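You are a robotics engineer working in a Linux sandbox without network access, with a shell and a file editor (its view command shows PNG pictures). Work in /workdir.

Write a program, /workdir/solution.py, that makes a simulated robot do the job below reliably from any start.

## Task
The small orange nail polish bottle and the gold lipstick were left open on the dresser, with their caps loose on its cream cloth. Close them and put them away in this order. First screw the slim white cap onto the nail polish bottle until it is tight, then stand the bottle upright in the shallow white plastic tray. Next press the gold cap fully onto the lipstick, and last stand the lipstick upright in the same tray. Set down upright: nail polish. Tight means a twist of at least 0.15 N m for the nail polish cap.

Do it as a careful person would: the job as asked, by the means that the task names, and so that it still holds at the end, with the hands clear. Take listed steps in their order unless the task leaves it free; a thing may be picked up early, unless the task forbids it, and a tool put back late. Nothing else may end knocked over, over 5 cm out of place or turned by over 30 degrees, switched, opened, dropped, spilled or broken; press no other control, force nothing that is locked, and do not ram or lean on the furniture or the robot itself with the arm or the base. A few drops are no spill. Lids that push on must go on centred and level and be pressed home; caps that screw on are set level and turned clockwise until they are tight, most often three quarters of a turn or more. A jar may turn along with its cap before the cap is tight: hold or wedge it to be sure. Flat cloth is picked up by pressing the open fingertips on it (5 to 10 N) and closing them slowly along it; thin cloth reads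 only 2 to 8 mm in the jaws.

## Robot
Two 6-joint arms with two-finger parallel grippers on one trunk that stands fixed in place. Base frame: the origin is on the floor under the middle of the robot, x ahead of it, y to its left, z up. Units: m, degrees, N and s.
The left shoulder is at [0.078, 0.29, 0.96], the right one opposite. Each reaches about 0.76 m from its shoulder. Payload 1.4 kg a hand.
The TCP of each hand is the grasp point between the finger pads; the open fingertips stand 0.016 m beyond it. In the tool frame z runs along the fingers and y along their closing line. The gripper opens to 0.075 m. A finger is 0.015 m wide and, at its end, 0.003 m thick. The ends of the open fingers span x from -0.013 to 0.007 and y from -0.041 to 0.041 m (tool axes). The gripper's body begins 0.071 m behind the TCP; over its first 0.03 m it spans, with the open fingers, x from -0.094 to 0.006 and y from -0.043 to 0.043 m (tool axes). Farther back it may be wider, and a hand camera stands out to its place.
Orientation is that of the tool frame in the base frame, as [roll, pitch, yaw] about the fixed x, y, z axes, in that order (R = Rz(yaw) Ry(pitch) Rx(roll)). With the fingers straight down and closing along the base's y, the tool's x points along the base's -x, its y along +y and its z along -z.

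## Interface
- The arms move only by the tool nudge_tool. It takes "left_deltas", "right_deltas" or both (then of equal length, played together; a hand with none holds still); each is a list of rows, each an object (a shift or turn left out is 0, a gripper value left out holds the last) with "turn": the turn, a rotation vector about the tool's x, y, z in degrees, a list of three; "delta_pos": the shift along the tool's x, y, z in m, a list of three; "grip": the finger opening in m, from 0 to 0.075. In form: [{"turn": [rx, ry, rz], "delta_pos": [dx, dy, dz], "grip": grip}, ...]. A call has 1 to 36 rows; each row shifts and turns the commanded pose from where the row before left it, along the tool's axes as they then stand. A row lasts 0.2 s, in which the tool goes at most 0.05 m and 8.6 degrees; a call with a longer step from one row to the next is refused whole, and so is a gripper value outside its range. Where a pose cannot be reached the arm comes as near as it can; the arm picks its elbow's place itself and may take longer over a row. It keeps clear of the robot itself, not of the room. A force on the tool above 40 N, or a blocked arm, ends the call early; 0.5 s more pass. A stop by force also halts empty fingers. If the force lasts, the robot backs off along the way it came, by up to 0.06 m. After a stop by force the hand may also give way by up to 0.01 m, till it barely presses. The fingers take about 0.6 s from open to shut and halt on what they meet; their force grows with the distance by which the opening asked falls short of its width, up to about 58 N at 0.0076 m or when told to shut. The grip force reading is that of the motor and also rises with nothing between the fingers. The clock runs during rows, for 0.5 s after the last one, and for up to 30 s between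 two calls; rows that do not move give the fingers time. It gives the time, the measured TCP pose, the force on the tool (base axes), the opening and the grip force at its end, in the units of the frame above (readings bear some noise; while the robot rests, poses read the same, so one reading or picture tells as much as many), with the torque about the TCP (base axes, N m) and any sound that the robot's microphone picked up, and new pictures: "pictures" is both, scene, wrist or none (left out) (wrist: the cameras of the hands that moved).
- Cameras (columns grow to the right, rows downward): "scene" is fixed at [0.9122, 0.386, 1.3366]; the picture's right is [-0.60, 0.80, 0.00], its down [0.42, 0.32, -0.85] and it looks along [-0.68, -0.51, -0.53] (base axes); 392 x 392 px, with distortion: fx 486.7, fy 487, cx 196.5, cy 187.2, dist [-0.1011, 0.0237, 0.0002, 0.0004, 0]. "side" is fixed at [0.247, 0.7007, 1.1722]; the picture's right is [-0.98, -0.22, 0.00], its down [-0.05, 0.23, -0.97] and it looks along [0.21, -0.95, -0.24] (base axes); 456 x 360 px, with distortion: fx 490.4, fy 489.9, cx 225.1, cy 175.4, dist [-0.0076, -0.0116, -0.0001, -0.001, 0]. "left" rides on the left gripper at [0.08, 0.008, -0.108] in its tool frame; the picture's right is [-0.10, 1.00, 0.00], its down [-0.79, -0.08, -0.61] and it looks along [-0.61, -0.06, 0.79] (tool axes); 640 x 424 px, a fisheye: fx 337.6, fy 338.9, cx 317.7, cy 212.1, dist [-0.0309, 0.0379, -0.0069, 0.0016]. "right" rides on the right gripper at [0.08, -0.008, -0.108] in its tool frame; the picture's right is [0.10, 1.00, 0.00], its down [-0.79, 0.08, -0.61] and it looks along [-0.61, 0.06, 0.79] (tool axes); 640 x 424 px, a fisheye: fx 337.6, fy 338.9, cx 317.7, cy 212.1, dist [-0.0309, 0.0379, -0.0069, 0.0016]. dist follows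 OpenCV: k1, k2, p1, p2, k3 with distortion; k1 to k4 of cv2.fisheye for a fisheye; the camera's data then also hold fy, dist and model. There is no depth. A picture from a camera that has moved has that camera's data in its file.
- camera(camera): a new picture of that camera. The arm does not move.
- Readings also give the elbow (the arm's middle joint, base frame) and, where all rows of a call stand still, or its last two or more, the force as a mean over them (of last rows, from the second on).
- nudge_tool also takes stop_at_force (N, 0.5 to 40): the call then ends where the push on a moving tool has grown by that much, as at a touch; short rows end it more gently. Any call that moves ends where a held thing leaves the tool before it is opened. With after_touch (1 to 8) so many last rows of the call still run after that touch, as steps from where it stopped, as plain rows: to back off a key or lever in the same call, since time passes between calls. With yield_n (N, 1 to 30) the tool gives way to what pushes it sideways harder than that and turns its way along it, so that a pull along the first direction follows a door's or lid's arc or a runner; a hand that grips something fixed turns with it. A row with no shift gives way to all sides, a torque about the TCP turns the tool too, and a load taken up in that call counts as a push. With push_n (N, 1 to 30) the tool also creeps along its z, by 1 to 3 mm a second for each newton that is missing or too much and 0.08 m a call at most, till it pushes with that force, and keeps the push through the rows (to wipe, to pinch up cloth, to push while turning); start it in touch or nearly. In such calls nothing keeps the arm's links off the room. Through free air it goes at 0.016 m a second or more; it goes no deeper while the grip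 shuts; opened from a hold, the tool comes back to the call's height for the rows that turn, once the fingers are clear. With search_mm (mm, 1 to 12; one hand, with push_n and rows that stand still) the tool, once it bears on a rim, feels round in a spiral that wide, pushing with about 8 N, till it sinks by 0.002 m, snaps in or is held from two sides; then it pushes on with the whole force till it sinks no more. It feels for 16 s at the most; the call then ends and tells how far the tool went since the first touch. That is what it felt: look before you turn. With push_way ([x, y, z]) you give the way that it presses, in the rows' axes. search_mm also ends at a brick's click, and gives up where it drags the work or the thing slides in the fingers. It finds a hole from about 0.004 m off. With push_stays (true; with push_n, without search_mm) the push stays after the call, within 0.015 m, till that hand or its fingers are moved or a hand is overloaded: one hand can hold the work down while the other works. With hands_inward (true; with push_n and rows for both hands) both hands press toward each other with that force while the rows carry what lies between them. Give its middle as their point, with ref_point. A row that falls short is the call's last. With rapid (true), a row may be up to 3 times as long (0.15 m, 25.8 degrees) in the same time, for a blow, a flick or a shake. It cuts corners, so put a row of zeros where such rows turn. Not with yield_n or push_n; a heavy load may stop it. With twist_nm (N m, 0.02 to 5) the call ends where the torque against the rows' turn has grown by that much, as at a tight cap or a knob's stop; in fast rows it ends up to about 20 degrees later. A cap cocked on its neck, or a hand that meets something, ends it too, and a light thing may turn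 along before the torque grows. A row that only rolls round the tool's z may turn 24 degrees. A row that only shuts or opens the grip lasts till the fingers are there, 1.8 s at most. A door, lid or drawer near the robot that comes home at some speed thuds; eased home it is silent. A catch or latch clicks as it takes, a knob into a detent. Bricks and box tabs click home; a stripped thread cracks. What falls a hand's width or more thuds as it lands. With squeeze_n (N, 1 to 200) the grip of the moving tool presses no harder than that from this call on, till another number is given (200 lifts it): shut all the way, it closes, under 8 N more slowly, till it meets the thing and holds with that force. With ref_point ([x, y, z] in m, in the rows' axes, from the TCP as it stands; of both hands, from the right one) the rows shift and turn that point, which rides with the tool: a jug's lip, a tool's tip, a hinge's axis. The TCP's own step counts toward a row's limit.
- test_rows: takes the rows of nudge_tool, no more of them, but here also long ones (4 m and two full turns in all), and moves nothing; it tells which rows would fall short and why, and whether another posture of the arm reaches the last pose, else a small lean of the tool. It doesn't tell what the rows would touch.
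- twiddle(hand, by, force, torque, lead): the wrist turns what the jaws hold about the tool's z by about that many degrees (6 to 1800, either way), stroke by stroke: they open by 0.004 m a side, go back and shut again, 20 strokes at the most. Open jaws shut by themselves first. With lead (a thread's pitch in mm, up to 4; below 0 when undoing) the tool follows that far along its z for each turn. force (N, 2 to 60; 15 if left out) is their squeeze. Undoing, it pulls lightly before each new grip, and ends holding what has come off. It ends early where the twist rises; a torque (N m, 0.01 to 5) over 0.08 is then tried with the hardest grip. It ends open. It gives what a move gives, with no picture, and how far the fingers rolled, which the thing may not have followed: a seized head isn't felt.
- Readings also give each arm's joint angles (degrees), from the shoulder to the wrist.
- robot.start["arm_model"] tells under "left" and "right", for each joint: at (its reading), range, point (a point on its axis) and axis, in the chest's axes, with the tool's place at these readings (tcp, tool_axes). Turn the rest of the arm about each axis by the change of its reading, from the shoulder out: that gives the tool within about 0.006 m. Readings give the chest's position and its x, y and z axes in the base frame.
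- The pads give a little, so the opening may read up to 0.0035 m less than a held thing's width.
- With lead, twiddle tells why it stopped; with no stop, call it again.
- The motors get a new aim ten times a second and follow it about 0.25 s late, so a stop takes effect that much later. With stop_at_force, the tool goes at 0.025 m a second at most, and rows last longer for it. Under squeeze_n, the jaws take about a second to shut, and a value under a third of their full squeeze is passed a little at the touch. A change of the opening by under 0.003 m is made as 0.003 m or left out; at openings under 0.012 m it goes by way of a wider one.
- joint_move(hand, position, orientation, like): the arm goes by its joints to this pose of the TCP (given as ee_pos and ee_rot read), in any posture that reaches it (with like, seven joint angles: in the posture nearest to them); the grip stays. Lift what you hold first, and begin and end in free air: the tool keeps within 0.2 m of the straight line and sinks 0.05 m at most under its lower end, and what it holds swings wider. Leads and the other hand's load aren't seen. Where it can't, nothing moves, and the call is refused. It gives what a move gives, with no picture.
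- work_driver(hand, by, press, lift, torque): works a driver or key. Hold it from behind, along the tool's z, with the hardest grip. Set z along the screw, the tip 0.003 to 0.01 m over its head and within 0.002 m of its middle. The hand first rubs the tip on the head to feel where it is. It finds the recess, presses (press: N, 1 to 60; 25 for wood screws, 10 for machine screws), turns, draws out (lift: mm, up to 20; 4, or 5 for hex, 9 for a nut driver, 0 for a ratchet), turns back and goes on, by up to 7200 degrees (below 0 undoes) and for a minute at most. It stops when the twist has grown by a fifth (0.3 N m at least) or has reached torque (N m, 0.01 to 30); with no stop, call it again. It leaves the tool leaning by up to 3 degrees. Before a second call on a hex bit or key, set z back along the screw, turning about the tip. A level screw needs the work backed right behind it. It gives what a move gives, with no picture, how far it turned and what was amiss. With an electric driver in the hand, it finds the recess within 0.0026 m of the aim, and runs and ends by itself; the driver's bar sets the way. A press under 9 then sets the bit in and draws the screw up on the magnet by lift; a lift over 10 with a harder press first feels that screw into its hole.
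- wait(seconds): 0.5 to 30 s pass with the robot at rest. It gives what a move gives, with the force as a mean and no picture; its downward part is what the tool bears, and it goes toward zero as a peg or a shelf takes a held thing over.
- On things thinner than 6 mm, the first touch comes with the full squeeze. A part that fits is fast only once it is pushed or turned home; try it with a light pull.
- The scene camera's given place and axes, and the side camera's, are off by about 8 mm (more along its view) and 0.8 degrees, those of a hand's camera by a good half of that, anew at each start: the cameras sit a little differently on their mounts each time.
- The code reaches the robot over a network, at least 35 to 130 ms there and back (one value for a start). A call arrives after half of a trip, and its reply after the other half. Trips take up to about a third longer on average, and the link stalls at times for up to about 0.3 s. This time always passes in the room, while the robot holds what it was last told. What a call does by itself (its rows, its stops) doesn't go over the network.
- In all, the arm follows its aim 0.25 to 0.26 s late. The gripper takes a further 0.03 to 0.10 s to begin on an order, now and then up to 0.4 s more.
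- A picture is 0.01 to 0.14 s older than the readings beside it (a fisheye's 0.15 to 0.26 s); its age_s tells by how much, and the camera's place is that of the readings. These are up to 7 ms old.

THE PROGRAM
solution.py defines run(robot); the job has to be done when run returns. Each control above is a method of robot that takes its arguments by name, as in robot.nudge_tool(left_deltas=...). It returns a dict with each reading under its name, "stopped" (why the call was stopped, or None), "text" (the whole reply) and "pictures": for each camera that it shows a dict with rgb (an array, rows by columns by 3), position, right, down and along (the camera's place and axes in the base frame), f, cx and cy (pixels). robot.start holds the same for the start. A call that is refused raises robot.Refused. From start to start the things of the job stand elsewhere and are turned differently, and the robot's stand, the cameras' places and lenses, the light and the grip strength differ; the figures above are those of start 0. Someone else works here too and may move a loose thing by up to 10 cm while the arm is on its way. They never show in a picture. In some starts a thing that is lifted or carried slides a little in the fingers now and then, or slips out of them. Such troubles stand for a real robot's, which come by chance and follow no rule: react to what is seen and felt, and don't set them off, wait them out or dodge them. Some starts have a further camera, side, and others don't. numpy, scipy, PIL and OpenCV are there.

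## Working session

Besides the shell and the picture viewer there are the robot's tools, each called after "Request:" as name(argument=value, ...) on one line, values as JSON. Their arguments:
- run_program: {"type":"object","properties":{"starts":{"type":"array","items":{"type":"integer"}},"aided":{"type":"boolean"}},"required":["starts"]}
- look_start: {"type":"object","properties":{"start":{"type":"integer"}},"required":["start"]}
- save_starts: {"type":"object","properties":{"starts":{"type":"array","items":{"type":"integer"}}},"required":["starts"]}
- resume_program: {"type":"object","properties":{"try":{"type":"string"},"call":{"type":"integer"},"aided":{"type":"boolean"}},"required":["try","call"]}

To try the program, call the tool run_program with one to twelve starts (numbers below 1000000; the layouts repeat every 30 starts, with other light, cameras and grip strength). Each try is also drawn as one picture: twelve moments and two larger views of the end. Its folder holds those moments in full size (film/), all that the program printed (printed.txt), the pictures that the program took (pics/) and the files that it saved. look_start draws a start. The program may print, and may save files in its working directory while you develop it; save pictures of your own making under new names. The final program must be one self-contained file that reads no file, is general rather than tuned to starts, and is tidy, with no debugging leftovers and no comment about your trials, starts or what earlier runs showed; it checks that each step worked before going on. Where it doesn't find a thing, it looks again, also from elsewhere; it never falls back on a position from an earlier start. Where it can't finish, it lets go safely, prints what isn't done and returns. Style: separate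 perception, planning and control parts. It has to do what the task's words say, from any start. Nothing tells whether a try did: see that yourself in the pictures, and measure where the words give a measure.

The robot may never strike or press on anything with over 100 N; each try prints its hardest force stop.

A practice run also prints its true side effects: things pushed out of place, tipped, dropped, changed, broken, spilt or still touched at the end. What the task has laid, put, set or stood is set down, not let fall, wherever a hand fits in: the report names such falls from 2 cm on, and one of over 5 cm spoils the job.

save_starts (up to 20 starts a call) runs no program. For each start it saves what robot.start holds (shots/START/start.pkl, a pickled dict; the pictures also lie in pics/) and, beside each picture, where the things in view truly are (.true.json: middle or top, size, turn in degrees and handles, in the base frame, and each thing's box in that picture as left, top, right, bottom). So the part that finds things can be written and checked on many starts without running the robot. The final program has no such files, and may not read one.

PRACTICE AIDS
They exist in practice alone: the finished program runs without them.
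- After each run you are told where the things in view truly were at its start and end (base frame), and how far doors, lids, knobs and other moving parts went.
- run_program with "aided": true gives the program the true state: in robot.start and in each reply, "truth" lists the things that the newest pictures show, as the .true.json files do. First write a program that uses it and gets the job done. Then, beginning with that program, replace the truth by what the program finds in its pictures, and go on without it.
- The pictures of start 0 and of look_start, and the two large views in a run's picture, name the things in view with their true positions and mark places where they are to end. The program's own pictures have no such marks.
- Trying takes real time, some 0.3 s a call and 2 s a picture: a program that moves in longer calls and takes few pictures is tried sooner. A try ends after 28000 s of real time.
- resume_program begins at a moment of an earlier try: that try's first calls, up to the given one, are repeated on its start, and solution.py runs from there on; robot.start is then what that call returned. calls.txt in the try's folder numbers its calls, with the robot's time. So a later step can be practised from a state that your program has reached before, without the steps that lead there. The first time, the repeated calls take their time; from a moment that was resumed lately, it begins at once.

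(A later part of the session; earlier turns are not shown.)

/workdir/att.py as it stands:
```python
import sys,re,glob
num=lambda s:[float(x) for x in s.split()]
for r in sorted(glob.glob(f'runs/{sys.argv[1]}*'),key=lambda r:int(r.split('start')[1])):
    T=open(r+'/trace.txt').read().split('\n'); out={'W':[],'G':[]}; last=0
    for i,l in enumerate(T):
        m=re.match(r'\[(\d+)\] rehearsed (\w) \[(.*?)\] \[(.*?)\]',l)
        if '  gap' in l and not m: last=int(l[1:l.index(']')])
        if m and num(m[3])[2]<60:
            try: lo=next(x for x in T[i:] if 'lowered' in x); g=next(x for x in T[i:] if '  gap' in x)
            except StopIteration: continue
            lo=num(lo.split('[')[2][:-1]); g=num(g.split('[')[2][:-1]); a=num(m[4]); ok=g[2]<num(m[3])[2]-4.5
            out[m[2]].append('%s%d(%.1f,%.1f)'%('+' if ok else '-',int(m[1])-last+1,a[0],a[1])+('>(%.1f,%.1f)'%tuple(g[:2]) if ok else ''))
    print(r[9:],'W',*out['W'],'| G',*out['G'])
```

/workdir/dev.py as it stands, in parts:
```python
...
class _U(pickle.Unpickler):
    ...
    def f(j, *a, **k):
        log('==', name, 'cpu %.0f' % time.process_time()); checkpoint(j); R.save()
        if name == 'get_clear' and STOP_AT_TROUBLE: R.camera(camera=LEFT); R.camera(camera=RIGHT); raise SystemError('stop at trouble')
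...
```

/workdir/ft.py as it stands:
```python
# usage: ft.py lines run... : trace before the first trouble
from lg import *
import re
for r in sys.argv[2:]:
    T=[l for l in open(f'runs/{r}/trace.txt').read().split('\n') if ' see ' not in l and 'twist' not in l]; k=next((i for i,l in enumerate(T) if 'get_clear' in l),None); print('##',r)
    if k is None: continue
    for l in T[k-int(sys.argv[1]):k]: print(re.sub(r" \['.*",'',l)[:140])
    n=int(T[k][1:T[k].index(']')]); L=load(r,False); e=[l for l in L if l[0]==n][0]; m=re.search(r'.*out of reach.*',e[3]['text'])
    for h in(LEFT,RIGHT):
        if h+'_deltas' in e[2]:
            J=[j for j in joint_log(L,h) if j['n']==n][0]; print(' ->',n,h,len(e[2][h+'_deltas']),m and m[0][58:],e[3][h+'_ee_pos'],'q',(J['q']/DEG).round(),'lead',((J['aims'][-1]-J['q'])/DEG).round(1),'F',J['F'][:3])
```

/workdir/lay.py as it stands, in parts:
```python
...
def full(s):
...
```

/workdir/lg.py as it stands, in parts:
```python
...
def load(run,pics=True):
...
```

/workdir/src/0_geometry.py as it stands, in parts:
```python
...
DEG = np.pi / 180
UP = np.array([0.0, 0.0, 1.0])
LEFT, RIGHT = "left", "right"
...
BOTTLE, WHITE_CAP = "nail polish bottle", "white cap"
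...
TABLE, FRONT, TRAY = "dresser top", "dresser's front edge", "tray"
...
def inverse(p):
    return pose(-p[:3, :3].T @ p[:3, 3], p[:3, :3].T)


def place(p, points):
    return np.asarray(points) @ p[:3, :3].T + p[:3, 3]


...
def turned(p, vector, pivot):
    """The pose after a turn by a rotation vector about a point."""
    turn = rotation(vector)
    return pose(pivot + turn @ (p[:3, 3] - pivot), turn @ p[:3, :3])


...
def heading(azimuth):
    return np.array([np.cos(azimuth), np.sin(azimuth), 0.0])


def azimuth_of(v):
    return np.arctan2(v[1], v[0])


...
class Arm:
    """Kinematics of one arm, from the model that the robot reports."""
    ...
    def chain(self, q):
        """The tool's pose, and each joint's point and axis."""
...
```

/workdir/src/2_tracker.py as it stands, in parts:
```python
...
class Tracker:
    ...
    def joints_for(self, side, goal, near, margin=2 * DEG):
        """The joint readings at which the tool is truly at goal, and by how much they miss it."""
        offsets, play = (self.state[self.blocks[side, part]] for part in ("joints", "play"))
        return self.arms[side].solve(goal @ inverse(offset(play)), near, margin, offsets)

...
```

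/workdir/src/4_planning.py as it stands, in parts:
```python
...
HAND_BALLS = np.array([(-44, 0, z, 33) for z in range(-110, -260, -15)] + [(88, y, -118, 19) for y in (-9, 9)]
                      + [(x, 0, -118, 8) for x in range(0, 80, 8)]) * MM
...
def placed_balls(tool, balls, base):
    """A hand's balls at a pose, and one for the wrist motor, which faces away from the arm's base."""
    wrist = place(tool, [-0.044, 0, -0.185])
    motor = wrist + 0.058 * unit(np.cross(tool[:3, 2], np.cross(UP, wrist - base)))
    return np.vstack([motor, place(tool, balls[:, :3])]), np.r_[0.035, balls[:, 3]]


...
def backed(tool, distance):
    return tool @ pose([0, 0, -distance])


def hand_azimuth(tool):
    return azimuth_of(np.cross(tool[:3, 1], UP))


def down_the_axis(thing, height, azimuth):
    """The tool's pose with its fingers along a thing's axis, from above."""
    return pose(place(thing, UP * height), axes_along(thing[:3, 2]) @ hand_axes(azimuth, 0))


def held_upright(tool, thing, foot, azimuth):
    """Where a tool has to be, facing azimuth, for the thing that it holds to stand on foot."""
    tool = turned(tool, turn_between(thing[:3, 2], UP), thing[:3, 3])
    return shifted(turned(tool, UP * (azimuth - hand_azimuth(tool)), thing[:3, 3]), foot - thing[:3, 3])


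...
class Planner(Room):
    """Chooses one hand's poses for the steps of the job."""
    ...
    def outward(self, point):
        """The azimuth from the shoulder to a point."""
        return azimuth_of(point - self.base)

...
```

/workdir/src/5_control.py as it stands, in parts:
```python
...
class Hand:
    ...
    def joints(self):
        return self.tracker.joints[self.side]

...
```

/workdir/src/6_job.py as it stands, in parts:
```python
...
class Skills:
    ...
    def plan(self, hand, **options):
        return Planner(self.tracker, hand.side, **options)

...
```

Request:
run_program(starts=[140,146,148,149,150,151,152,153,154,155,156,157], aided=true)

```text
start 140: the program ran to its end; ended at 435 s after 291 calls; force stops 0; side effects: none; picture: runs/029_start140/film.png
truly, at the start (base frame, m): nail polish middle [0.465, 0.028, 0.824], turned 36.0 degrees; pod tray top [0.372, -0.116, 0.806], turned 45.0 degrees; lipstick middle [0.541, -0.058, 0.835], turned -77.0 degrees; music box winding key middle [0.379, -0.219, 0.842], turned to -0.0 degrees (shut 0.0, open 360.0); music box swan middle [0.451, -0.253, 0.915], turned to 0.1 degrees (shut 0.0, open 360.0); pod tray middle [0.372, -0.116, 0.819], turned 45.0 degrees; music box middle [0.453, -0.254, 0.835], turned -115.0 degrees; nail polish cap middle [0.572, 0.108, 0.818], turned -45.0 degrees; silk flower basket middle [0.576, -0.26, 0.961], turned -45.0 degrees; lipstick cap middle [0.642, 0.037, 0.824], turned -45.0 degrees
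truly, at the end (base frame, m): nail polish middle [0.34, -0.152, 0.828], turned 19.0 degrees; pod tray top [0.372, -0.116, 0.806], turned 44.0 degrees; lipstick middle [0.403, -0.094, 0.839], turned -109.0 degrees; nail polish cap middle [0.34, -0.152, 0.859], turned 12.0 degrees; music box winding key middle [0.379, -0.219, 0.842], turned to 0.0 degrees (shut 0.0, open 360.0); music box swan middle [0.451, -0.252, 0.915], turned to 0.1 degrees (shut 0.0, open 360.0); lipstick cap middle [0.403, -0.094, 0.855], turned -69.0 degrees; pod tray middle [0.372, -0.116, 0.819], turned 44.0 degrees; music box middle [0.453, -0.254, 0.835], turned -115.0 degrees; silk flower basket middle [0.575, -0.26, 0.961], turned -45.0 degrees
truly, parts that move: music box winding key turns from 0 (shut) to 360 (open) degrees: -0 at the start, -0 to -0 on the way, 0 at the end; music box swan turns from 0 (shut) to 360 (open) degrees: 0.1 at the start, 0.1 to 0.1 on the way, 0.1 at the end; dresser lamp knob turns from 0 (shut) to 90 (open) degrees: 0 at the start, 0 to 0 on the way, 0 at the end; dresser top right drawer slides from 0 (shut) to 349 (open) mm: 0 at the start, 0 to 0 on the way, 0 at the end; dresser top left drawer slides from 0 (shut) to 349 (open) mm: 0 at the start, 0 to 0 on the way, 0 at the end
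Done.
calls 291 cpu 37

start 146: the program ran to its end; ended at 369 s after 243 calls; force stops 0; side effects: none; picture: runs/029_start146/film.png
truly, at the start (base frame, m): nail polish middle [0.525, -0.048, 0.824], turned 103.0 degrees; pod tray top [0.391, -0.161, 0.806], turned 42.0 degrees; lipstick middle [0.576, -0.129, 0.835], turned -48.0 degrees; pod tray middle [0.391, -0.161, 0.819], turned 42.0 degrees; music box winding key middle [0.393, -0.265, 0.842], turned to -0.0 degrees (shut 0.0, open 360.0); music box swan middle [0.464, -0.301, 0.915], turned to 0.1 degrees (shut 0.0, open 360.0); music box middle [0.465, -0.303, 0.835], turned -118.0 degrees; silk flower basket middle [0.587, -0.314, 0.961], turned -48.0 degrees; nail polish cap middle [0.6, 0.054, 0.818], turned -48.0 degrees; lipstick cap middle [0.667, -0.02, 0.824], turned -48.0 degrees
truly, at the end (base frame, m): nail polish middle [0.368, -0.189, 0.828], turned 111.0 degrees; pod tray top [0.391, -0.162, 0.806], turned 42.0 degrees; lipstick middle [0.421, -0.141, 0.839], turned -58.0 degrees; nail polish cap middle [0.368, -0.189, 0.859], turned 45.0 degrees; music box winding key middle [0.393, -0.265, 0.842], turned to -0.0 degrees (shut 0.0, open 360.0); lipstick cap middle [0.421, -0.141, 0.855], turned -64.0 degrees; pod tray middle [0.391, -0.162, 0.819], turned 42.0 degrees; music box swan middle [0.464, -0.301, 0.915], turned to 0.1 degrees (shut 0.0, open 360.0); music box middle [0.465, -0.303, 0.835], turned -118.0 degrees; silk flower basket middle [0.587, -0.314, 0.961], turned -48.0 degrees
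truly, parts that move: music box winding key turns from 0 (shut) to 360 (open) degrees: -0 at the start, -0 to -0 on the way, -0 at the end; music box swan turns from 0 (shut) to 360 (open) degrees: 0.1 at the start, 0.1 to 0.1 on the way, 0.1 at the end; dresser lamp knob turns from 0 (shut) to 90 (open) degrees: 0 at the start, 0 to 0 on the way, 0 at the end; dresser top right drawer slides from 0 (shut) to 349 (open) mm: 0 at the start, 0 to 0 on the way, 0 at the end; dresser top left drawer slides from 0 (shut) to 349 (open) mm: 0 at the start, 0 to 0 on the way, 0 at the end
Done.
calls 243 cpu 32

start 148: the program ran to its end; ended at 182 s after 90 calls; force stops 0; side effects: none; picture: runs/029_start148/film.png
truly, at the start (base frame, m): nail polish middle [0.449, 0.04, 0.824], turned -80.0 degrees; pod tray top [0.367, -0.076, 0.806], turned 47.0 degrees; lipstick middle [0.549, -0.026, 0.835], turned -43.0 degrees; pod tray middle [0.367, -0.076, 0.819], turned 47.0 degrees; music box winding key middle [0.379, -0.179, 0.842], turned to -0.0 degrees (shut 0.0, open 360.0); music box swan middle [0.453, -0.208, 0.915], turned to 0.1 degrees (shut 0.0, open 360.0); music box middle [0.454, -0.21, 0.835], turned -113.0 degrees; nail polish cap middle [0.555, 0.159, 0.818], turned -43.0 degrees; lipstick cap middle [0.629, 0.091, 0.824], turned -43.0 degrees; silk flower basket middle [0.577, -0.21, 0.961], turned -43.0 degrees
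truly, at the end (base frame, m): nail polish middle [0.448, 0.046, 0.824], turned -83.0 degrees; pod tray top [0.367, -0.076, 0.806], turned 47.0 degrees; lipstick middle [0.549, -0.026, 0.835], turned -43.0 degrees; music box winding key middle [0.379, -0.179, 0.842], turned to -0.0 degrees (shut 0.0, open 360.0); music box swan middle [0.453, -0.208, 0.915], turned to 0.1 degrees (shut 0.0, open 360.0); pod tray middle [0.367, -0.076, 0.819], turned 47.0 degrees; music box middle [0.454, -0.21, 0.835], turned -113.0 degrees; nail polish cap middle [0.448, 0.046, 0.858], turned -64.0 degrees; silk flower basket middle [0.577, -0.21, 0.961], turned -43.0 degrees; lipstick cap middle [0.629, 0.091, 0.824], turned -43.0 degrees
truly, parts that move: music box winding key turns from 0 (shut) to 360 (open) degrees: -0 at the start, -0 to -0 on the way, -0 at the end; music box swan turns from 0 (shut) to 360 (open) degrees: 0.1 at the start, 0.1 to 0.1 on the way, 0.1 at the end; dresser lamp knob turns from 0 (shut) to 90 (open) degrees: 0 at the start, 0 to 0 on the way, 0 at the end; dresser top right drawer slides from 0 (shut) to 349 (open) mm: 0 at the start, 0 to 0 on the way, 0 at the end
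Trying to screw the white cap tight: the left hand finds no way to offer the cap
Trying to screw the white cap tight: the left hand finds no way to offer the cap
Trying to screw the white cap tight: the left hand finds no way to offer the cap
Trying to screw the white cap tight: the left hand finds no way to offer the cap
Trying to screw the white cap tight: the left hand finds no way to offer the cap
Trying to screw the white cap tight: the left hand finds no way to offer the cap
Trying to screw the white cap tight: the left hand finds no way to offer the cap
Trying to screw the white cap tight: the left hand finds no way to offer the cap
Not done: screw the white cap tight; stand the nail polish in the tray; set the gold cap on the lipstick; press the gold cap home; stand the lipstick in the tray.
calls 90 cpu 68

start 149: the program ran to its end; ended at 400 s after 275 calls; force stops 0; side effects: none; picture: runs/029_start149/film.png
truly, at the start (base frame, m): nail polish middle [0.5, 0.038, 0.824], turned -143.0 degrees; pod tray top [0.386, -0.073, 0.806], turned 41.0 degrees; lipstick middle [0.572, -0.042, 0.835], turned -49.0 degrees; music box winding key middle [0.387, -0.177, 0.842], turned to -0.0 degrees (shut 0.0, open 360.0); music box swan middle [0.458, -0.214, 0.915], turned to 0.1 degrees (shut 0.0, open 360.0); pod tray middle [0.386, -0.073, 0.819], turned 41.0 degrees; music box middle [0.459, -0.216, 0.835], turned -119.0 degrees; nail polish cap middle [0.598, 0.14, 0.818], turned -49.0 degrees; silk flower basket middle [0.581, -0.228, 0.961], turned -49.0 degrees; lipstick cap middle [0.664, 0.065, 0.824], turned -49.0 degrees
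truly, at the end (base frame, m): nail polish middle [0.358, -0.1, 0.828], turned -154.0 degrees; pod tray top [0.386, -0.073, 0.806], turned 41.0 degrees; lipstick middle [0.415, -0.05, 0.839], turned -65.0 degrees; nail polish cap middle [0.358, -0.1, 0.859], turned 23.0 degrees; music box winding key middle [0.388, -0.177, 0.842], turned to 0.0 degrees (shut 0.0, open 360.0); music box swan middle [0.458, -0.214, 0.915], turned to 0.1 degrees (shut 0.0, open 360.0); lipstick cap middle [0.415, -0.05, 0.855], turned -68.0 degrees; pod tray middle [0.386, -0.073, 0.819], turned 41.0 degrees; music box middle [0.459, -0.216, 0.835], turned -119.0 degrees; silk flower basket middle [0.581, -0.228, 0.961], turned -49.0 degrees
truly, parts that move: music box winding key turns from 0 (shut) to 360 (open) degrees: -0 at the start, -0 to -0 on the way, 0 at the end; music box swan turns from 0 (shut) to 360 (open) degrees: 0.1 at the start, 0.1 to 0.1 on the way, 0.1 at the end; dresser lamp knob turns from 0 (shut) to 90 (open) degrees: 0 at the start, 0 to 0 on the way, 0 at the end; dresser top right drawer slides from 0 (shut) to 349 (open) mm: 0 at the start, 0 to 0 on the way, 0 at the end
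Done.
calls 275 cpu 34

start 150: the program ran to its end; ended at 336 s after 229 calls; force stops 0; side effects: none; picture: runs/029_start150/film.png
truly, at the start (base frame, m): nail polish middle [0.498, 0.042, 0.824], turned 34.0 degrees; pod tray top [0.376, -0.111, 0.806], turned -146.0 degrees; lipstick middle [0.57, -0.04, 0.835], turned -131.0 degrees; pod tray middle [0.376, -0.111, 0.819], turned -146.0 degrees; music box winding key middle [0.403, -0.202, 0.842], turned to -0.0 degrees (shut 0.0, open 360.0); music box swan middle [0.474, -0.236, 0.915], turned to 0.1 degrees (shut 0.0, open 360.0); music box middle [0.476, -0.238, 0.835], turned -117.0 degrees; nail polish cap middle [0.604, 0.122, 0.818], turned -47.0 degrees; silk flower basket middle [0.598, -0.247, 0.961], turned -47.0 degrees
truly, at the end (base frame, m): nail polish middle [0.35, -0.137, 0.828], turned 67.0 degrees; pod tray top [0.376, -0.111, 0.806], turned -146.0 degrees; lipstick middle [0.41, -0.096, 0.839], turned -146.0 degrees; nail polish cap middle [0.35, -0.137, 0.859], turned 69.0 degrees; music box winding key middle [0.403, -0.202, 0.842], turned to -0.0 degrees (shut 0.0, open 360.0); lipstick cap middle [0.41, -0.096, 0.855], turned -72.0 degrees; pod tray middle [0.376, -0.111, 0.819], turned -146.0 degrees; music box swan middle [0.474, -0.236, 0.915], turned to 0.1 degrees (shut 0.0, open 360.0); music box middle [0.476, -0.238, 0.835], turned -117.0 degrees; silk flower basket middle [0.598, -0.247, 0.961], turned -47.0 degrees
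truly, parts that move: music box winding key turns from 0 (shut) to 360 (open) degrees: -0 at the start, -0 to -0 on the way, -0 at the end; music box swan turns from 0 (shut) to 360 (open) degrees: 0.1 at the start, 0.1 to 0.1 on the way, 0.1 at the end; dresser lamp knob turns from 0 (shut) to 90 (open) degrees: 0 at the start, 0 to 0 on the way, 0 at the end; dresser top right drawer slides from 0 (shut) to 349 (open) mm: 0 at the start, 0 to 0 on the way, 0 at the end; dresser top left drawer slides from 0 (shut) to 349 (open) mm: 0 at the start, 0 to 0 on the way, 0 at the end
Done.
calls 229 cpu 32

start 151: the program ran to its end; ended at 385 s after 268 calls; force stops 0; side effects: none; picture: runs/029_start151/film.png
truly, at the start (base frame, m): nail polish middle [0.477, -0.027, 0.824], turned 153.0 degrees; pod tray top [0.383, -0.135, 0.806], turned 42.0 degrees; lipstick middle [0.569, -0.102, 0.835], turned -48.0 degrees; music box winding key middle [0.386, -0.238, 0.842], turned to -0.0 degrees (shut 0.0, open 360.0); music box swan middle [0.456, -0.275, 0.915], turned to 0.1 degrees (shut 0.0, open 360.0); pod tray middle [0.383, -0.135, 0.819], turned 42.0 degrees; music box middle [0.457, -0.276, 0.835], turned -118.0 degrees; silk flower basket middle [0.58, -0.288, 0.961], turned -48.0 degrees; nail polish cap middle [0.593, 0.081, 0.818], turned -48.0 degrees; lipstick cap middle [0.66, 0.007, 0.824], turned -48.0 degrees
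truly, at the end (base frame, m): nail polish middle [0.361, -0.165, 0.828], turned -176.0 degrees; pod tray top [0.383, -0.135, 0.806], turned 42.0 degrees; lipstick middle [0.415, -0.114, 0.839], turned -59.0 degrees; nail polish cap middle [0.361, -0.165, 0.859], turned 60.0 degrees; music box winding key middle [0.386, -0.238, 0.842], turned to -0.0 degrees (shut 0.0, open 360.0); lipstick cap middle [0.415, -0.114, 0.855], turned -70.0 degrees; music box swan middle [0.456, -0.275, 0.915], turned to 0.1 degrees (shut 0.0, open 360.0); pod tray middle [0.383, -0.135, 0.819], turned 42.0 degrees; music box middle [0.457, -0.276, 0.835], turned -118.0 degrees; silk flower basket middle [0.58, -0.288, 0.961], turned -48.0 degrees
truly, parts that move: music box winding key turns from 0 (shut) to 360 (open) degrees: -0 at the start, -0 to -0 on the way, -0 at the end; music box swan turns from 0 (shut) to 360 (open) degrees: 0.1 at the start, 0.1 to 0.1 on the way, 0.1 at the end; dresser lamp knob turns from 0 (shut) to 90 (open) degrees: 0 at the start, 0 to 0 on the way, 0 at the end; dresser top right drawer slides from 0 (shut) to 349 (open) mm: 0 at the start, 0 to 0 on the way, 0 at the end; dresser top left drawer slides from 0 (shut) to 349 (open) mm: 0 at the start, 0 to 0 on the way, 0 at the end
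Done.
calls 268 cpu 32

start 152: the program ran to its end; ended at 393 s after 268 calls; force stops 0; side effects: none; picture: runs/029_start152/film.png
truly, at the start (base frame, m): nail polish middle [0.519, 0.122, 0.824], turned -22.0 degrees; pod tray top [0.444, -0.028, 0.806], turned 51.0 degrees; lipstick middle [0.575, 0.016, 0.835], turned 19.0 degrees; music box winding key middle [0.462, -0.13, 0.842], turned to -0.0 degrees (shut 0.0, open 360.0); music box swan middle [0.537, -0.155, 0.915], turned to 0.1 degrees (shut 0.0, open 360.0); music box middle [0.538, -0.157, 0.835], turned -109.0 degrees; pod tray middle [0.444, -0.028, 0.819], turned 51.0 degrees; nail polish cap middle [0.619, 0.217, 0.818], turned -39.0 degrees; silk flower basket middle [0.661, -0.149, 0.961], turned -39.0 degrees
truly, at the end (base frame, m): nail polish middle [0.423, -0.062, 0.828], turned -33.0 degrees; pod tray top [0.444, -0.028, 0.806], turned 51.0 degrees; lipstick middle [0.471, -0.001, 0.839], turned 16.0 degrees; nail polish cap middle [0.423, -0.062, 0.859], turned 19.0 degrees; music box winding key middle [0.462, -0.13, 0.842], turned to -0.0 degrees (shut 0.0, open 360.0); music box swan middle [0.537, -0.155, 0.915], turned to 0.1 degrees (shut 0.0, open 360.0); lipstick cap middle [0.471, -0.001, 0.855], turned -80.0 degrees; pod tray middle [0.444, -0.028, 0.819], turned 51.0 degrees; music box middle [0.538, -0.157, 0.835], turned -109.0 degrees
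truly, parts that move: music box winding key turns from 0 (shut) to 360 (open) degrees: -0 at the start, -0 to -0 on the way, -0 at the end; music box swan turns from 0 (shut) to 360 (open) degrees: 0.1 at the start, 0.1 to 0.1 on the way, 0.1 at the end; dresser lamp knob turns from 0 (shut) to 90 (open) degrees: 0 at the start, 0 to 0 on the way, 0 at the end; dresser top right drawer slides from 0 (shut) to 349 (open) mm: 0 at the start, 0 to 0 on the way, 0 at the end; dresser top left drawer slides from 0 (shut) to 349 (open) mm: 0 at the start, 0 to 0 on the way, 0 at the end
Trying to find the things: the right arm is held back
Done.
calls 268 cpu 37

start 153: the program ran to its end; ended at 415 s after 275 calls; force stops 0; side effects: none; picture: runs/029_start153/film.png
truly, at the start (base frame, m): nail polish middle [0.468, -0.054, 0.824], turned 11.0 degrees; pod tray top [0.378, -0.152, 0.806], turned 39.0 degrees; lipstick middle [0.566, -0.13, 0.835], turned -51.0 degrees; music box winding key middle [0.375, -0.256, 0.842], turned to -0.0 degrees (shut 0.0, open 360.0); music box swan middle [0.443, -0.296, 0.915], turned to 0.1 degrees (shut 0.0, open 360.0); pod tray middle [0.378, -0.152, 0.819], turned 39.0 degrees; music box middle [0.444, -0.298, 0.835], turned -121.0 degrees; silk flower basket middle [0.566, -0.316, 0.961], turned -51.0 degrees; nail polish cap middle [0.599, 0.051, 0.818], turned -51.0 degrees; lipstick cap middle [0.662, -0.027, 0.824], turned -51.0 degrees
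truly, at the end (base frame, m): nail polish middle [0.351, -0.178, 0.828], turned 9.0 degrees; pod tray top [0.378, -0.152, 0.806], turned 39.0 degrees; lipstick middle [0.41, -0.134, 0.839], turned -62.0 degrees; nail polish cap middle [0.351, -0.178, 0.859], turned 19.0 degrees; music box winding key middle [0.375, -0.256, 0.842], turned to -0.0 degrees (shut 0.0, open 360.0); lipstick cap middle [0.41, -0.134, 0.855], turned -69.0 degrees; pod tray middle [0.378, -0.152, 0.819], turned 39.0 degrees; music box swan middle [0.443, -0.296, 0.915], turned to 0.1 degrees (shut 0.0, open 360.0); music box middle [0.444, -0.298, 0.835], turned -121.0 degrees; silk flower basket middle [0.566, -0.316, 0.961], turned -51.0 degrees
truly, parts that move: music box winding key turns from 0 (shut) to 360 (open) degrees: -0 at the start, -0 to -0 on the way, -0 at the end; music box swan turns from 0 (shut) to 360 (open) degrees: 0.1 at the start, 0.1 to 0.1 on the way, 0.1 at the end; dresser lamp knob turns from 0 (shut) to 90 (open) degrees: 0 at the start, 0 to 0 on the way, 0 at the end; dresser top right drawer slides from 0 (shut) to 349 (open) mm: 0 at the start, 0 to 0 on the way, 0 at the end
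Done.
calls 275 cpu 34

start 154: the program ran to its end; ended at 398 s after 273 calls; force stops 0; side effects: none; picture: runs/029_start154/film.png
truly, at the start (base frame, m): nail polish middle [0.47, 0.039, 0.824], turned 7.0 degrees; pod tray top [0.4, -0.075, 0.806], turned 48.0 degrees; lipstick middle [0.581, -0.022, 0.835], turned -42.0 degrees; music box winding key middle [0.414, -0.177, 0.842], turned to -0.0 degrees (shut 0.0, open 360.0); pod tray middle [0.4, -0.075, 0.819], turned 48.0 degrees; music box swan middle [0.488, -0.206, 0.915], turned to 0.1 degrees (shut 0.0, open 360.0); music box middle [0.489, -0.207, 0.835], turned -112.0 degrees; nail polish cap middle [0.584, 0.163, 0.818], turned -42.0 degrees; silk flower basket middle [0.612, -0.205, 0.961], turned -42.0 degrees
truly, at the end (base frame, m): nail polish middle [0.374, -0.106, 0.828], turned 10.0 degrees; pod tray top [0.4, -0.075, 0.806], turned 48.0 degrees; lipstick middle [0.428, -0.05, 0.839], turned -54.0 degrees; nail polish cap middle [0.374, -0.106, 0.859], turned 34.0 degrees; music box winding key middle [0.414, -0.177, 0.842], turned to -0.0 degrees (shut 0.0, open 360.0); music box swan middle [0.488, -0.206, 0.915], turned to 0.1 degrees (shut 0.0, open 360.0); pod tray middle [0.4, -0.075, 0.819], turned 48.0 degrees; lipstick cap middle [0.428, -0.05, 0.855], turned -66.0 degrees; music box middle [0.489, -0.207, 0.835], turned -112.0 degrees; silk flower basket middle [0.612, -0.205, 0.961], turned -42.0 degrees
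truly, parts that move: music box winding key turns from 0 (shut) to 360 (open) degrees: -0 at the start, -0 to -0 on the way, -0 at the end; music box swan turns from 0 (shut) to 360 (open) degrees: 0.1 at the start, 0.1 to 0.1 on the way, 0.1 at the end; dresser lamp knob turns from 0 (shut) to 90 (open) degrees: 0 at the start, 0 to 0 on the way, 0 at the end; dresser top right drawer slides from 0 (shut) to 349 (open) mm: 0 at the start, 0 to 0 on the way, 0 at the end; dresser top left drawer slides from 0 (shut) to 349 (open) mm: 0 at the start, 0 to 0 on the way, 0 at the end
Done.
calls 273 cpu 35

start 155: the program ran to its end; ended at 465 s after 323 calls; force stops 0; side effects: none; picture: runs/029_start155/film.png
truly, at the start (base frame, m): nail polish middle [0.475, 0.013, 0.824], turned -119.0 degrees; pod tray top [0.38, -0.104, 0.806], turned 39.0 degrees; lipstick middle [0.544, -0.068, 0.835], turned 141.0 degrees; music box swan middle [0.446, -0.248, 0.915], turned to 0.1 degrees (shut 0.0, open 360.0); music box winding key middle [0.377, -0.208, 0.842], turned to -0.0 degrees (shut 0.0, open 360.0); pod tray middle [0.38, -0.104, 0.819], turned 39.0 degrees; music box middle [0.447, -0.25, 0.835], turned -121.0 degrees; silk flower basket middle [0.568, -0.268, 0.961], turned -51.0 degrees; nail polish cap middle [0.602, 0.099, 0.818], turned -51.0 degrees; lipstick cap middle [0.664, 0.022, 0.824], turned -51.0 degrees
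truly, at the end (base frame, m): nail polish middle [0.348, -0.129, 0.828], turned -124.0 degrees; lipstick middle [0.411, -0.086, 0.839], turned 129.0 degrees; nail polish cap middle [0.348, -0.129, 0.859], turned 19.0 degrees; music box winding key middle [0.377, -0.208, 0.842], turned to -0.0 degrees (shut 0.0, open 360.0); music box swan middle [0.446, -0.248, 0.915], turned to 0.1 degrees (shut 0.0, open 360.0); lipstick cap middle [0.411, -0.086, 0.855], turned -74.0 degrees; pod tray middle [0.38, -0.104, 0.819], turned 39.0 degrees; music box middle [0.447, -0.25, 0.835], turned -121.0 degrees; silk flower basket middle [0.568, -0.268, 0.961], turned -51.0 degrees
truly, parts that move: music box swan turns from 0 (shut) to 360 (open) degrees: 0.1 at the start, 0.1 to 0.1 on the way, 0.1 at the end; music box winding key turns from 0 (shut) to 360 (open) degrees: -0 at the start, -0 to -0 on the way, -0 at the end; dresser lamp knob turns from 0 (shut) to 90 (open) degrees: 0 at the start, 0 to 0 on the way, 0 at the end; dresser top right drawer slides from 0 (shut) to 349 (open) mm: 0 at the start, 0 to 0 on the way, 0 at the end
Done.
calls 323 cpu 37

start 156: the program ran to its end; ended at 351 s after 243 calls; force stops 0; side effects: none; picture: runs/029_start156/film.png
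truly, at the start (base frame, m): nail polish middle [0.474, -0.018, 0.824], turned 49.0 degrees; pod tray top [0.402, -0.145, 0.806], turned 43.0 degrees; lipstick middle [0.572, -0.072, 0.835], turned 108.0 degrees; pod tray middle [0.402, -0.145, 0.819], turned 43.0 degrees; music box winding key middle [0.407, -0.249, 0.842], turned to -0.0 degrees (shut 0.0, open 360.0); music box swan middle [0.478, -0.283, 0.915], turned to 0.1 degrees (shut 0.0, open 360.0); music box middle [0.479, -0.285, 0.835], turned -117.0 degrees; nail polish cap middle [0.605, 0.076, 0.818], turned -47.0 degrees
truly, at the end (base frame, m): nail polish middle [0.376, -0.172, 0.828], turned 57.0 degrees; pod tray top [0.402, -0.145, 0.806], turned 43.0 degrees; lipstick middle [0.429, -0.122, 0.839], turned 97.0 degrees; nail polish cap middle [0.376, -0.172, 0.859], turned 37.0 degrees; music box winding key middle [0.407, -0.249, 0.842], turned to 0.0 degrees (shut 0.0, open 360.0); lipstick cap middle [0.429, -0.122, 0.855], turned -69.0 degrees; pod tray middle [0.402, -0.145, 0.819], turned 43.0 degrees; music box swan middle [0.478, -0.283, 0.915], turned to 0.1 degrees (shut 0.0, open 360.0); music box middle [0.479, -0.285, 0.835], turned -117.0 degrees; silk flower basket middle [0.602, -0.293, 0.961], turned -47.0 degrees
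truly, parts that move: music box winding key turns from 0 (shut) to 360 (open) degrees: -0 at the start, -0 to -0 on the way, 0 at the end; music box swan turns from 0 (shut) to 360 (open) degrees: 0.1 at the start, 0.1 to 0.1 on the way, 0.1 at the end; dresser lamp knob turns from 0 (shut) to 90 (open) degrees: 0 at the start, 0 to 0 on the way, 0 at the end; dresser top right drawer slides from 0 (shut) to 349 (open) mm: 0 at the start, 0 to 0 on the way, 0 at the end; dresser top left drawer slides from 0 (shut) to 349 (open) mm: 0 at the start, 0 to 0 on the way, 0 at the end
Done.
calls 243 cpu 32

start 157: the program ran to its end; ended at 416 s after 278 calls; force stops 0; side effects: none; picture: runs/029_start157/film.png
truly, at the start (base frame, m): nail polish middle [0.504, 0.094, 0.824], turned -174.0 degrees; pod tray top [0.388, -0.049, 0.806], turned 48.0 degrees; lipstick middle [0.532, 0.001, 0.835], turned 139.0 degrees; music box winding key middle [0.402, -0.151, 0.842], turned to -0.0 degrees (shut 0.0, open 360.0); pod tray middle [0.388, -0.049, 0.819], turned 48.0 degrees; music box swan middle [0.476, -0.18, 0.915], turned to 0.1 degrees (shut 0.0, open 360.0); music box middle [0.477, -0.182, 0.835], turned -112.0 degrees; silk flower basket middle [0.6, -0.18, 0.961], turned -42.0 degrees; nail polish cap middle [0.574, 0.188, 0.818], turned -42.0 degrees
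truly, at the end (base frame, m): nail polish middle [0.365, -0.077, 0.828], turned 169.0 degrees; pod tray top [0.388, -0.049, 0.806], turned 48.0 degrees; lipstick middle [0.414, -0.024, 0.839], turned 121.0 degrees; nail polish cap middle [0.365, -0.077, 0.859], turned 22.0 degrees; music box winding key middle [0.402, -0.151, 0.842], turned to 0.0 degrees (shut 0.0, open 360.0); music box swan middle [0.476, -0.18, 0.915], turned to 0.1 degrees (shut 0.0, open 360.0); pod tray middle [0.388, -0.049, 0.819], turned 48.0 degrees; lipstick cap middle [0.414, -0.024, 0.855], turned -67.0 degrees; music box middle [0.477, -0.182, 0.835], turned -112.0 degrees; silk flower basket middle [0.6, -0.18, 0.961], turned -42.0 degrees
truly, parts that move: music box winding key turns from 0 (shut) to 360 (open) degrees: -0 at the start, -0 to -0 on the way, 0 at the end; music box swan turns from 0 (shut) to 360 (open) degrees: 0.1 at the start, 0.1 to 0.1 on the way, 0.1 at the end; dresser lamp knob turns from 0 (shut) to 90 (open) degrees: 0 at the start, 0 to 0 on the way, 0 at the end; dresser top right drawer slides from 0 (shut) to 349 (open) mm: 0 at the start, 0 to 0 on the way, 0 at the end
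Done.
calls 278 cpu 35
```

```bash
cd /workdir && export OMP_NUM_THREADS=1 && python3 ft.py 8 029_start148 029_start152; grep -E 'tray|hem' runs/029_start148/trace.txt | head -3; grep -B6 -m1 get_clear runs/029_start148/trace.txt | grep see | cut -c1-200; python3 att.py 029; grep -c SLID runs/029_*/trace.txt | cut -c15- | tr '\n' ' '
```

```text
## 029_start148
[38]    plan r look on (316 -4 904 az21 p45) crowd 0.01 [ 6.9 10.9 16.9  6.7  2.3 11.2  4.9  3.5  0.9]
[39] r go t57.2 (318 -3 905 az21 p45) err [1.7 0.8 1. ] F[-1.3, -3.5, -1.5] w0.075
[40] l grip t58.2 (420 59 900 az-34 p43)  F[3.3, -2.0, -0.9] w0.0465
[41] l go t62.5 (432 99 834 az-79 p85) err [ 0.1 -1.   1. ] F[-1.6, -0.1, 2.5] w0.0465
[44] l settle t65.6 (437 81 818 az-79 p85) err [1.2 0.4 1.8] F[0.0, 0.2, -1.8] w0.0465
[47] l settle t69.5 (439 51 813 az-79 p85) err [-2.4  0.1 -0.5] F[1.1, -0.3, -3.4] w0.0465
[51] l settle t73.3 (442 51 814 az-79 p85) err [ 0.6 -0.2  1.1] F[-1.6, 0.0, 2.0] w0.0465
[52] l grip t74.3 (441 51 813 az-79 p85)  F[-0.7, 0.8, 0.9] w0.028
 -> 54 left 4 None [0.4407, 0.0474, 0.837] q [ 15.  46. 129. -76.  24.  -9.] lead [ 0.1 -0.9  0.2  0.  -0.   0.1] F [ 2.1 -0.8 -3. ]
## 029_start152
[3]    search W 1 1.09 [602.   228.   794.93]
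[4] l go t10.2 (518 204 949 az-25 p34) err [-1.7  1.7 -1. ] F[3.4, -1.4, 1.0] w0.075
[5]    search W 2 1.00 [611.   222.   786.82]
[6] l go t13.3 (434 125 979 az-35 p18) err [ 2.3 -2.2 -1.1] F[-1.2, 0.4, 0.1] w0.075
[8] l go t16.1 (430 10 970 az-50 p25) err [-0.1 -1.2 -0.2] F[-6.8, 6.6, -4.2] w0.075
[9]    tray 4 0.77 [441. -28. 790.] ([0.444, -0.028, 0.819], 9)
[9]    hem 0.73 -37.08438289397731
[9]    plan r look on (257 38 1000 az19 p20) crowd 0.02 [16.2 17.5 25.3 22.9  7.8 25.5  8.2  8.6  0.9]
 -> 10 right 15  row 12 (row 12: the arm would meet the other arm; short by 0.012 m and 1.0 degrees) [0.2529, 0.0129, 0.9994] q [ 60.  15.  83.  67. 102.  37.] lead [ 2.   6.2 -7.5  1.7  1.5  3. ] F [-2.3 -4.5 -1.8]
[9]    tray 4 0.81 [359. -74. 798.] ([0.367, -0.076, 0.819], 9)
[9]    hem 0.72 -42.58817108913508
[45]    see r B(0.74) 443 44 820/0 d-5,4,-4/0; L(0.95) 544 -21 832/0 d-5,5,-3/0; G(1.01) 622 97 821/0 d-7,6,-3/0; W(0.70) 443 44 855/0 d-5,4,-3/0
[48]    see r B(-); L(0.95) 544 -21 832/0 d-5,5,-3/0; G(1.00) 622 97 821/0 d-7,6,-3/0; W(0.67) 443 44 855/0 d-5,4,-3/0
[53]    see r B(-); L(0.95) 544 -21 832/0 d-5,5,-3/0; G(1.00) 622 98 822/0 d-7,7,-2/0; W(0.71) 444 44 856/0 d-6,4,-2/1
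start140 W +2(0.0,-0.3)>(0.3,-0.1) | G +7(-0.5,-0.1)>(-0.3,-0.6)
start146 W +4(0.2,0.1)>(0.1,-0.0) | G +4(-0.6,-0.1)>(-1.8,-0.3)
start148 W +1(-0.1,0.2)>(-0.0,0.8) | G
start149 W +3(0.2,-0.3)>(0.3,-0.0) | G +2(0.2,0.4)>(-1.4,-0.3)
start150 W +7(-1.0,0.1)>(0.3,0.0) | G +1(-0.0,-0.5)>(-0.5,-0.4)
start151 W +3(-0.3,0.3)>(0.3,-0.1) | G +2(0.2,-0.2)>(0.1,-0.4)
start152 W +1(-0.1,-0.1)>(-0.1,0.0) | G -2(-0.1,-0.1) +2(-0.8,-0.3)>(-0.7,0.5)
start153 W -7(-0.4,-0.2) -2(-0.8,-0.5) +2(-0.9,-0.0)>(0.3,0.7) | G +7(-0.8,0.1)>(-0.7,-0.2)
start154 W -4(-0.2,-0.1) -3(-0.8,0.0) -1(-0.8,-0.4) +1(0.6,0.2)>(0.4,0.7) | G +1(0.3,0.1)>(0.5,-0.2)
start155 W +4(-0.3,0.5)>(0.1,-0.5) | G -4(0.0,0.2) -4(-0.4,0.2) -3(-1.3,-0.3) -7(1.1,0.1) -4(-0.0,0.4) +4(-0.0,-0.3)>(0.3,0.1)
start156 W +2(-0.4,-0.2)>(0.8,0.3) | G +1(-0.3,-0.1)>(0.6,-0.0)
start157 W +5(0.1,-0.1)>(0.5,-0.2) | G +3(0.1,-0.0)>(0.6,0.2)
140/trace.txt:0 146/trace.txt:0 148/trace.txt:0 149/trace.txt:0 150/trace.txt:0 151/trace.txt:0 152/trace.txt:0 153/trace.txt:0 154/trace.txt:0 155/trace.txt:0 156/trace.txt:0 157/trace.txt:0 
```

```bash
cd /workdir && export OMP_NUM_THREADS=1 && cat > ck.py <<'EOF'
from lg import *
import lg
class Logged:
    def __setstate__(s,d): s.__dict__.update(d)
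class _U(pickle.Unpickler):
    def persistent_load(s,n): return Logged if n=='Logged' else getattr(lg,n)
def ck(path): return _U(open('/workdir/runs/'+path,'rb')).load()[1]
def P(p): return '(%.0f %.0f %.0f az%.0f p%.0f)' % (*(p[:3, 3] * 1e3), hand_azimuth(p) / DEG, np.degrees(np.arccos(-p[2, 2])))
EOF
ls runs/029_start148/ck_*; python3 - <<'EOF'
from ck import *
job=ck('029_start148/ck_54.pkl'); T=job.tracker; p=job.plan(job.left,alone=True); o=Planner(T,RIGHT,0.03,alone=True)
print(T.arms[LEFT].limits.T/DEG, T.state[T.blocks[LEFT,'joints']]/DEG,T.state[T.blocks[RIGHT,'joints']]/DEG)
seat=inverse(T[LEFT])@T[WHITE_CAP]; middle=place(p.frames[FRONT],T[TRAY][:3,3])[1]
for along in (-0.04,0,0.04,0.08):
  for inset in (0.06,):
    foot=place(T[FRONT],[inset,middle+along,0.063])
    for turn in (-36,-24,-12,0,12):
      s=''
      for tilt in (0,16):
        t0=held_upright(T[LEFT],T[BOTTLE],foot,p.inward+(turn-12)*DEG); t=turned(t0,np.cross(heading(o.outward(foot)),UP)*tilt*DEG,foot)
        q,m=T.joints_for(LEFT,t,T.joints[LEFT],p.JOINT_MARGINS)
        s+=f' {(q/DEG).round().astype(int)} m{m*1e3:.0f} R{[round(T.joints_for(RIGHT,down_the_axis(t@seat,h,hand_azimuth(t)+r*DEG),T.joints[RIGHT],p.JOINT_MARGINS)[1]*1e3) for h,r in((0.06,90),(0.025,0))]}'
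      print(along,turn,s,'back %.0f'%(T.joints_for(LEFT,backed(t0,.05),T.joints[LEFT],p.JOINT_MARGINS)[1]*1e3))
EOF
grep -h 'offer the cap' runs/029_*/trace.txt | cut -c1-120
```

```text
runs/029_start148/ck_0.pkl
runs/029_start148/ck_11.pkl
runs/029_start148/ck_38.pkl
runs/029_start148/ck_54.pkl
runs/029_start148/ck_55.pkl
runs/029_start148/ck_57.pkl
runs/029_start148/ck_58.pkl
runs/029_start148/ck_60.pkl
runs/029_start148/ck_61.pkl
runs/029_start148/ck_63.pkl
runs/029_start148/ck_64.pkl
runs/029_start148/ck_66.pkl
runs/029_start148/ck_67.pkl
runs/029_start148/ck_69.pkl
runs/029_start148/ck_70.pkl
runs/029_start148/ck_72.pkl
runs/029_start148/ck_73.pkl
runs/029_start148/ck_75.pkl
runs/029_start148/ck_76.pkl
[[-148.  -88.    2.  -88.    2. -118.]
 [ 173.  118.  175.   88.  178.  118.]] [-0.24 -0.    0.64  1.26  1.16 -0.21] [ 0.93 -0.3   0.62 -0.23  0.8  -1.08]
-0.04 -36  [ 40  35 137 -77  39  -6] m0 R[0, 42] [ 44  24 137 -53  46 -26] m0 R[0, 41] back 0
-0.04 -24  [ 45  33 143 -83  55  -3] m0 R[0, 0] [ 49  25 143 -67  62 -20] m0 R[0, 0] back 17
-0.04 -12  [ 51  32 147 -84  73  -1] m11 R[0, 0] [ 55  28 147 -77  79 -17] m0 R[0, 0] back 49
-0.04 0  [ 58  32 148 -84  92   0] m16 R[0, 0] [ 62  31 147 -84  97 -15] m2 R[0, 0] back 58
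-0.04 12  [ 65  32 146 -84 111   2] m6 R[0, 0] [ 68  36 145 -84 115 -14] m29 R[0, 0] back 40
0 -36  [ 33  35 136 -74  32  -7] m0 R[0, 47] [ 37  24 136 -49  40 -30] m0 R[0, 48] back 0
0 -24  [ 38  33 143 -82  48  -4] m0 R[0, 2] [ 42  24 144 -65  55 -23] m0 R[0, 2] back 6
0 -12  [ 43  32 148 -84  65  -2] m12 R[0, 0] [ 47  27 148 -77  72 -18] m0 R[0, 0] back 45
0 0  [ 50  31 150 -84  84   0] m23 R[0, 0] [ 54  30 150 -84  90 -16] m9 R[0, 0] back 66
0 12  [ 57  31 149 -84 103   1] m19 R[0, 0] [ 61  35 148 -84 108 -15] m42 R[0, 0] back 58
0.04 -36  [ 27  35 134 -70  25  -9] m0 R[20, 51] [ 31  24 134 -43  34 -35] m0 R[0, 53] back 0
0.04 -24  [ 30  33 142 -79  41  -5] m0 R[29, 7] [ 34  24 143 -62  48 -25] m0 R[0, 8] back 0
0.04 -12  [ 35  32 147 -84  58  -3] m7 R[36, 0] [ 40  26 148 -76  64 -20] m0 R[0, 0] back 33
0.04 0  [ 42  31 150 -84  76  -1] m25 R[41, 0] [ 46  30 151 -84  82 -17] m11 R[0, 0] back 65
0.04 12  [ 49  31 151 -84  95   1] m27 R[41, 0] [ 53  34 151 -84 100 -15] m52 R[0, 0] back 70
0.08 -36  [ 21  36 131 -64  19 -13] m0 R[58, 55] [ 24  25 130 -34  28 -41] m0 R[0, 57] back 0
0.08 -24  [ 24  34 139 -76  34  -7] m0 R[75, 10] [ 27  25 140 -58  41 -28] m0 R[0, 12] back 0
0.08 -12  [ 28  32 145 -83  50  -4] m0 R[79, 0] [ 32  26 147 -74  56 -21] m0 R[0, 0] back 16
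0.08 0  [ 34  31 150 -84  68  -2] m19 R[80, 0] [ 38  30 151 -84  74 -18] m7 R[0, 0] back 55
0.08 12  [ 41  31 151 -84  87   0] m29 R[81, 0] [ 45  33 152 -84  92 -16] m55 R[0, 0] back 73
[52]    plan l offer the cap (389 -23 879 az-80 p81) crowd 0.00 [ 6.3 11.3  1.2  3.3  4.5  9.2]
[56]    plan l offer the cap (372 -137 870 az-61 p86) crowd 0.00 [10.2 16.3  1.2  6.4  4.4  5.3]
[59]    plan l offer the cap (358 -45 874 az-74 p85) crowd 0.00 [10.3 15.5  1.2  5.4  4.4  7.1]
[59]    plan l offer the cap (356 -84 874 az-34 p85) crowd 0.00 [10.9 17.9  1.2  6.5  4.4  3.4]
[59]    plan l offer the cap (349 -103 871 az-35 p86) crowd 0.00 [10.4 16.6  1.2  6.6  4.4  3.1]
[55]    plan l offer the cap (402 -12 873 az-73 p82) crowd 0.00 [ 8.1 15.6  1.1  3.1  4.4  8.6]
[74]    plan l offer the cap (354 -111 873 az-64 p85) crowd 0.00 [ 9.5 15.4  1.2  6.6  4.4  5.4]
[73]    plan l offer the cap (366 -45 874 az-77 p85) crowd 0.00 [ 9.8 14.4  1.2  3.2  4.4  7.8]
[60]    plan l offer the cap (364 -58 872 az-76 p85) crowd 0.00 [ 8.1 14.6  1.2  5.2  4.4  7.5]
[57]    plan l offer the cap (365 -117 878 az-70 p86) crowd 0.00 [ 9.5 15.5  1.2  5.   4.4  6.7]
[58]    plan l offer the cap (347 -39 871 az-78 p85) crowd 0.00 [ 8.5 15.4  1.2  3.4  4.4  6.9]
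```

```bash
cd /workdir && export OMP_NUM_THREADS=1 && cat lay.py && python3 - <<'EOF'
from ck import *
import lay
L=load('029_start152',False); o=L[10][3]
for h in (LEFT,RIGHT):
    a=Arm(L[0][3],h); q=np.array(o[h+'_joint angles'])[Arm.JOINTS]*DEG; t,p,ax=a.chain(q); print(h,(p*1e3).round().tolist(), np.linalg.norm(np.diff(p,axis=0),axis=1).round(3)); print((placed_balls(t,HAND_BALLS,a.base)[0][0]*1e3).round())
R=[]
for n in range(30):
    d,o,x,y=lay.full(n); f=lambda k:[(np.array(d[k]['centre'])-o)@x,0.24-(np.array(d[k]['centre'])-o)@y]
    R.append([*(o+0.24*y+0.2*x)[:2],azimuth_of(-y)/DEG,*f('nail polish'),*f('lipstick'),*f('pod tray'),(d['pod tray']['yaw']-azimuth_of(x)/DEG+90)%180-90])
R=np.array(R); np.set_printoptions(precision=3); print(R.min(0),R.max(0),np.corrcoef(R[:,:3].T),sep='\n')
EOF
grep -h 'held back' runs/02[6-9]_*/printed.txt | sort | uniq -c
```

```text
import json,glob,pickle,numpy as np
def truth(s):
    d={}
    for f in glob.glob(f'shots/{s}/pics/*.true.json'):
        for t in json.load(open(f))['things']:
            n=t['name']+('_top' if 'top' in t else '')
            d[n]=t
    return d
if __name__=='__main__':
  for s in range(40):
    d=truth(s); st=pickle.load(open(f'shots/{s}/start.pkl','rb'))
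    print(s,list(st['pictures']),st['left_ee_pos'],st['right_ee_pos'],st['chest position'])
    for n,t in d.items():
        if 'moves' in t: continue
        print('    ',n,t.get('centre',t.get('top')),t.get('size'),t.get('yaw'),t.get('tilt'),t.get('foot_top_z'))
def full(s):
    d=dict(truth(s%30+30)) if s%30<10 else {}
    d.update(truth(s%30))
    m=d.get('music box'); 
    yaw=next((d[k]['yaw']+90 for k in('nail polish cap','lipstick cap','silk flower basket') if k in d),None)
    if yaw is None: yaw=m['yaw']+160
    x=np.array([np.cos(np.radians(yaw)),np.sin(np.radians(yaw)),0]); y=np.cross([0,0,1],x)
    o=np.array(m['centre'])*[1,1,0]
    d.setdefault('nail polish cap',dict(centre=o+0.34*x+0.175*y+[0,0,.818])); d.setdefault('lipstick cap',dict(centre=o+0.34*x+0.075*y+[0,0,.824]))
    return d,o,x,y
left [[60.0, 300.0, 919.0], [76.0, 288.0, 960.0], [181.0, 207.0, 1189.0], [379.0, 55.0, 1223.0], [433.0, 13.0, 1175.0], [416.0, 22.0, 1126.0]] [0.05 0.26 0.25 0.08 0.05]
[ 441.   10. 1200.]
right [[60.0, -300.0, 919.0], [70.0, -282.0, 960.0], [104.0, -224.0, 1215.0], [231.0, -7.0, 1242.0], [260.0, 42.0, 1181.0], [251.0, 13.0, 1137.0]] [0.05 0.26 0.25 0.08 0.05]
[ 262.   56. 1203.]
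[  0.415  -0.001 -51.      0.158   0.041   0.139   0.133  -0.018   0.073  -9.   ]
[  0.504   0.149 -38.      0.223   0.094   0.213   0.187   0.041   0.089   2.   ]
[[ 1.     0.136 -0.039]
 [ 0.136  1.     0.622]
 [-0.039  0.622  1.   ]]
      1 Trying to find the things: the right arm is held back
      2 Trying to get clear: the left arm is held back
     14 Trying to get clear: the right arm is held back
      1 Trying to screw the white cap tight: the left arm is held back
      3 Trying to screw the white cap tight: the right arm is held back
      4 Trying to stand the nail polish in the tray: the left arm is held back
      4 Trying to stand the nail polish in the tray: the right arm is held back
```

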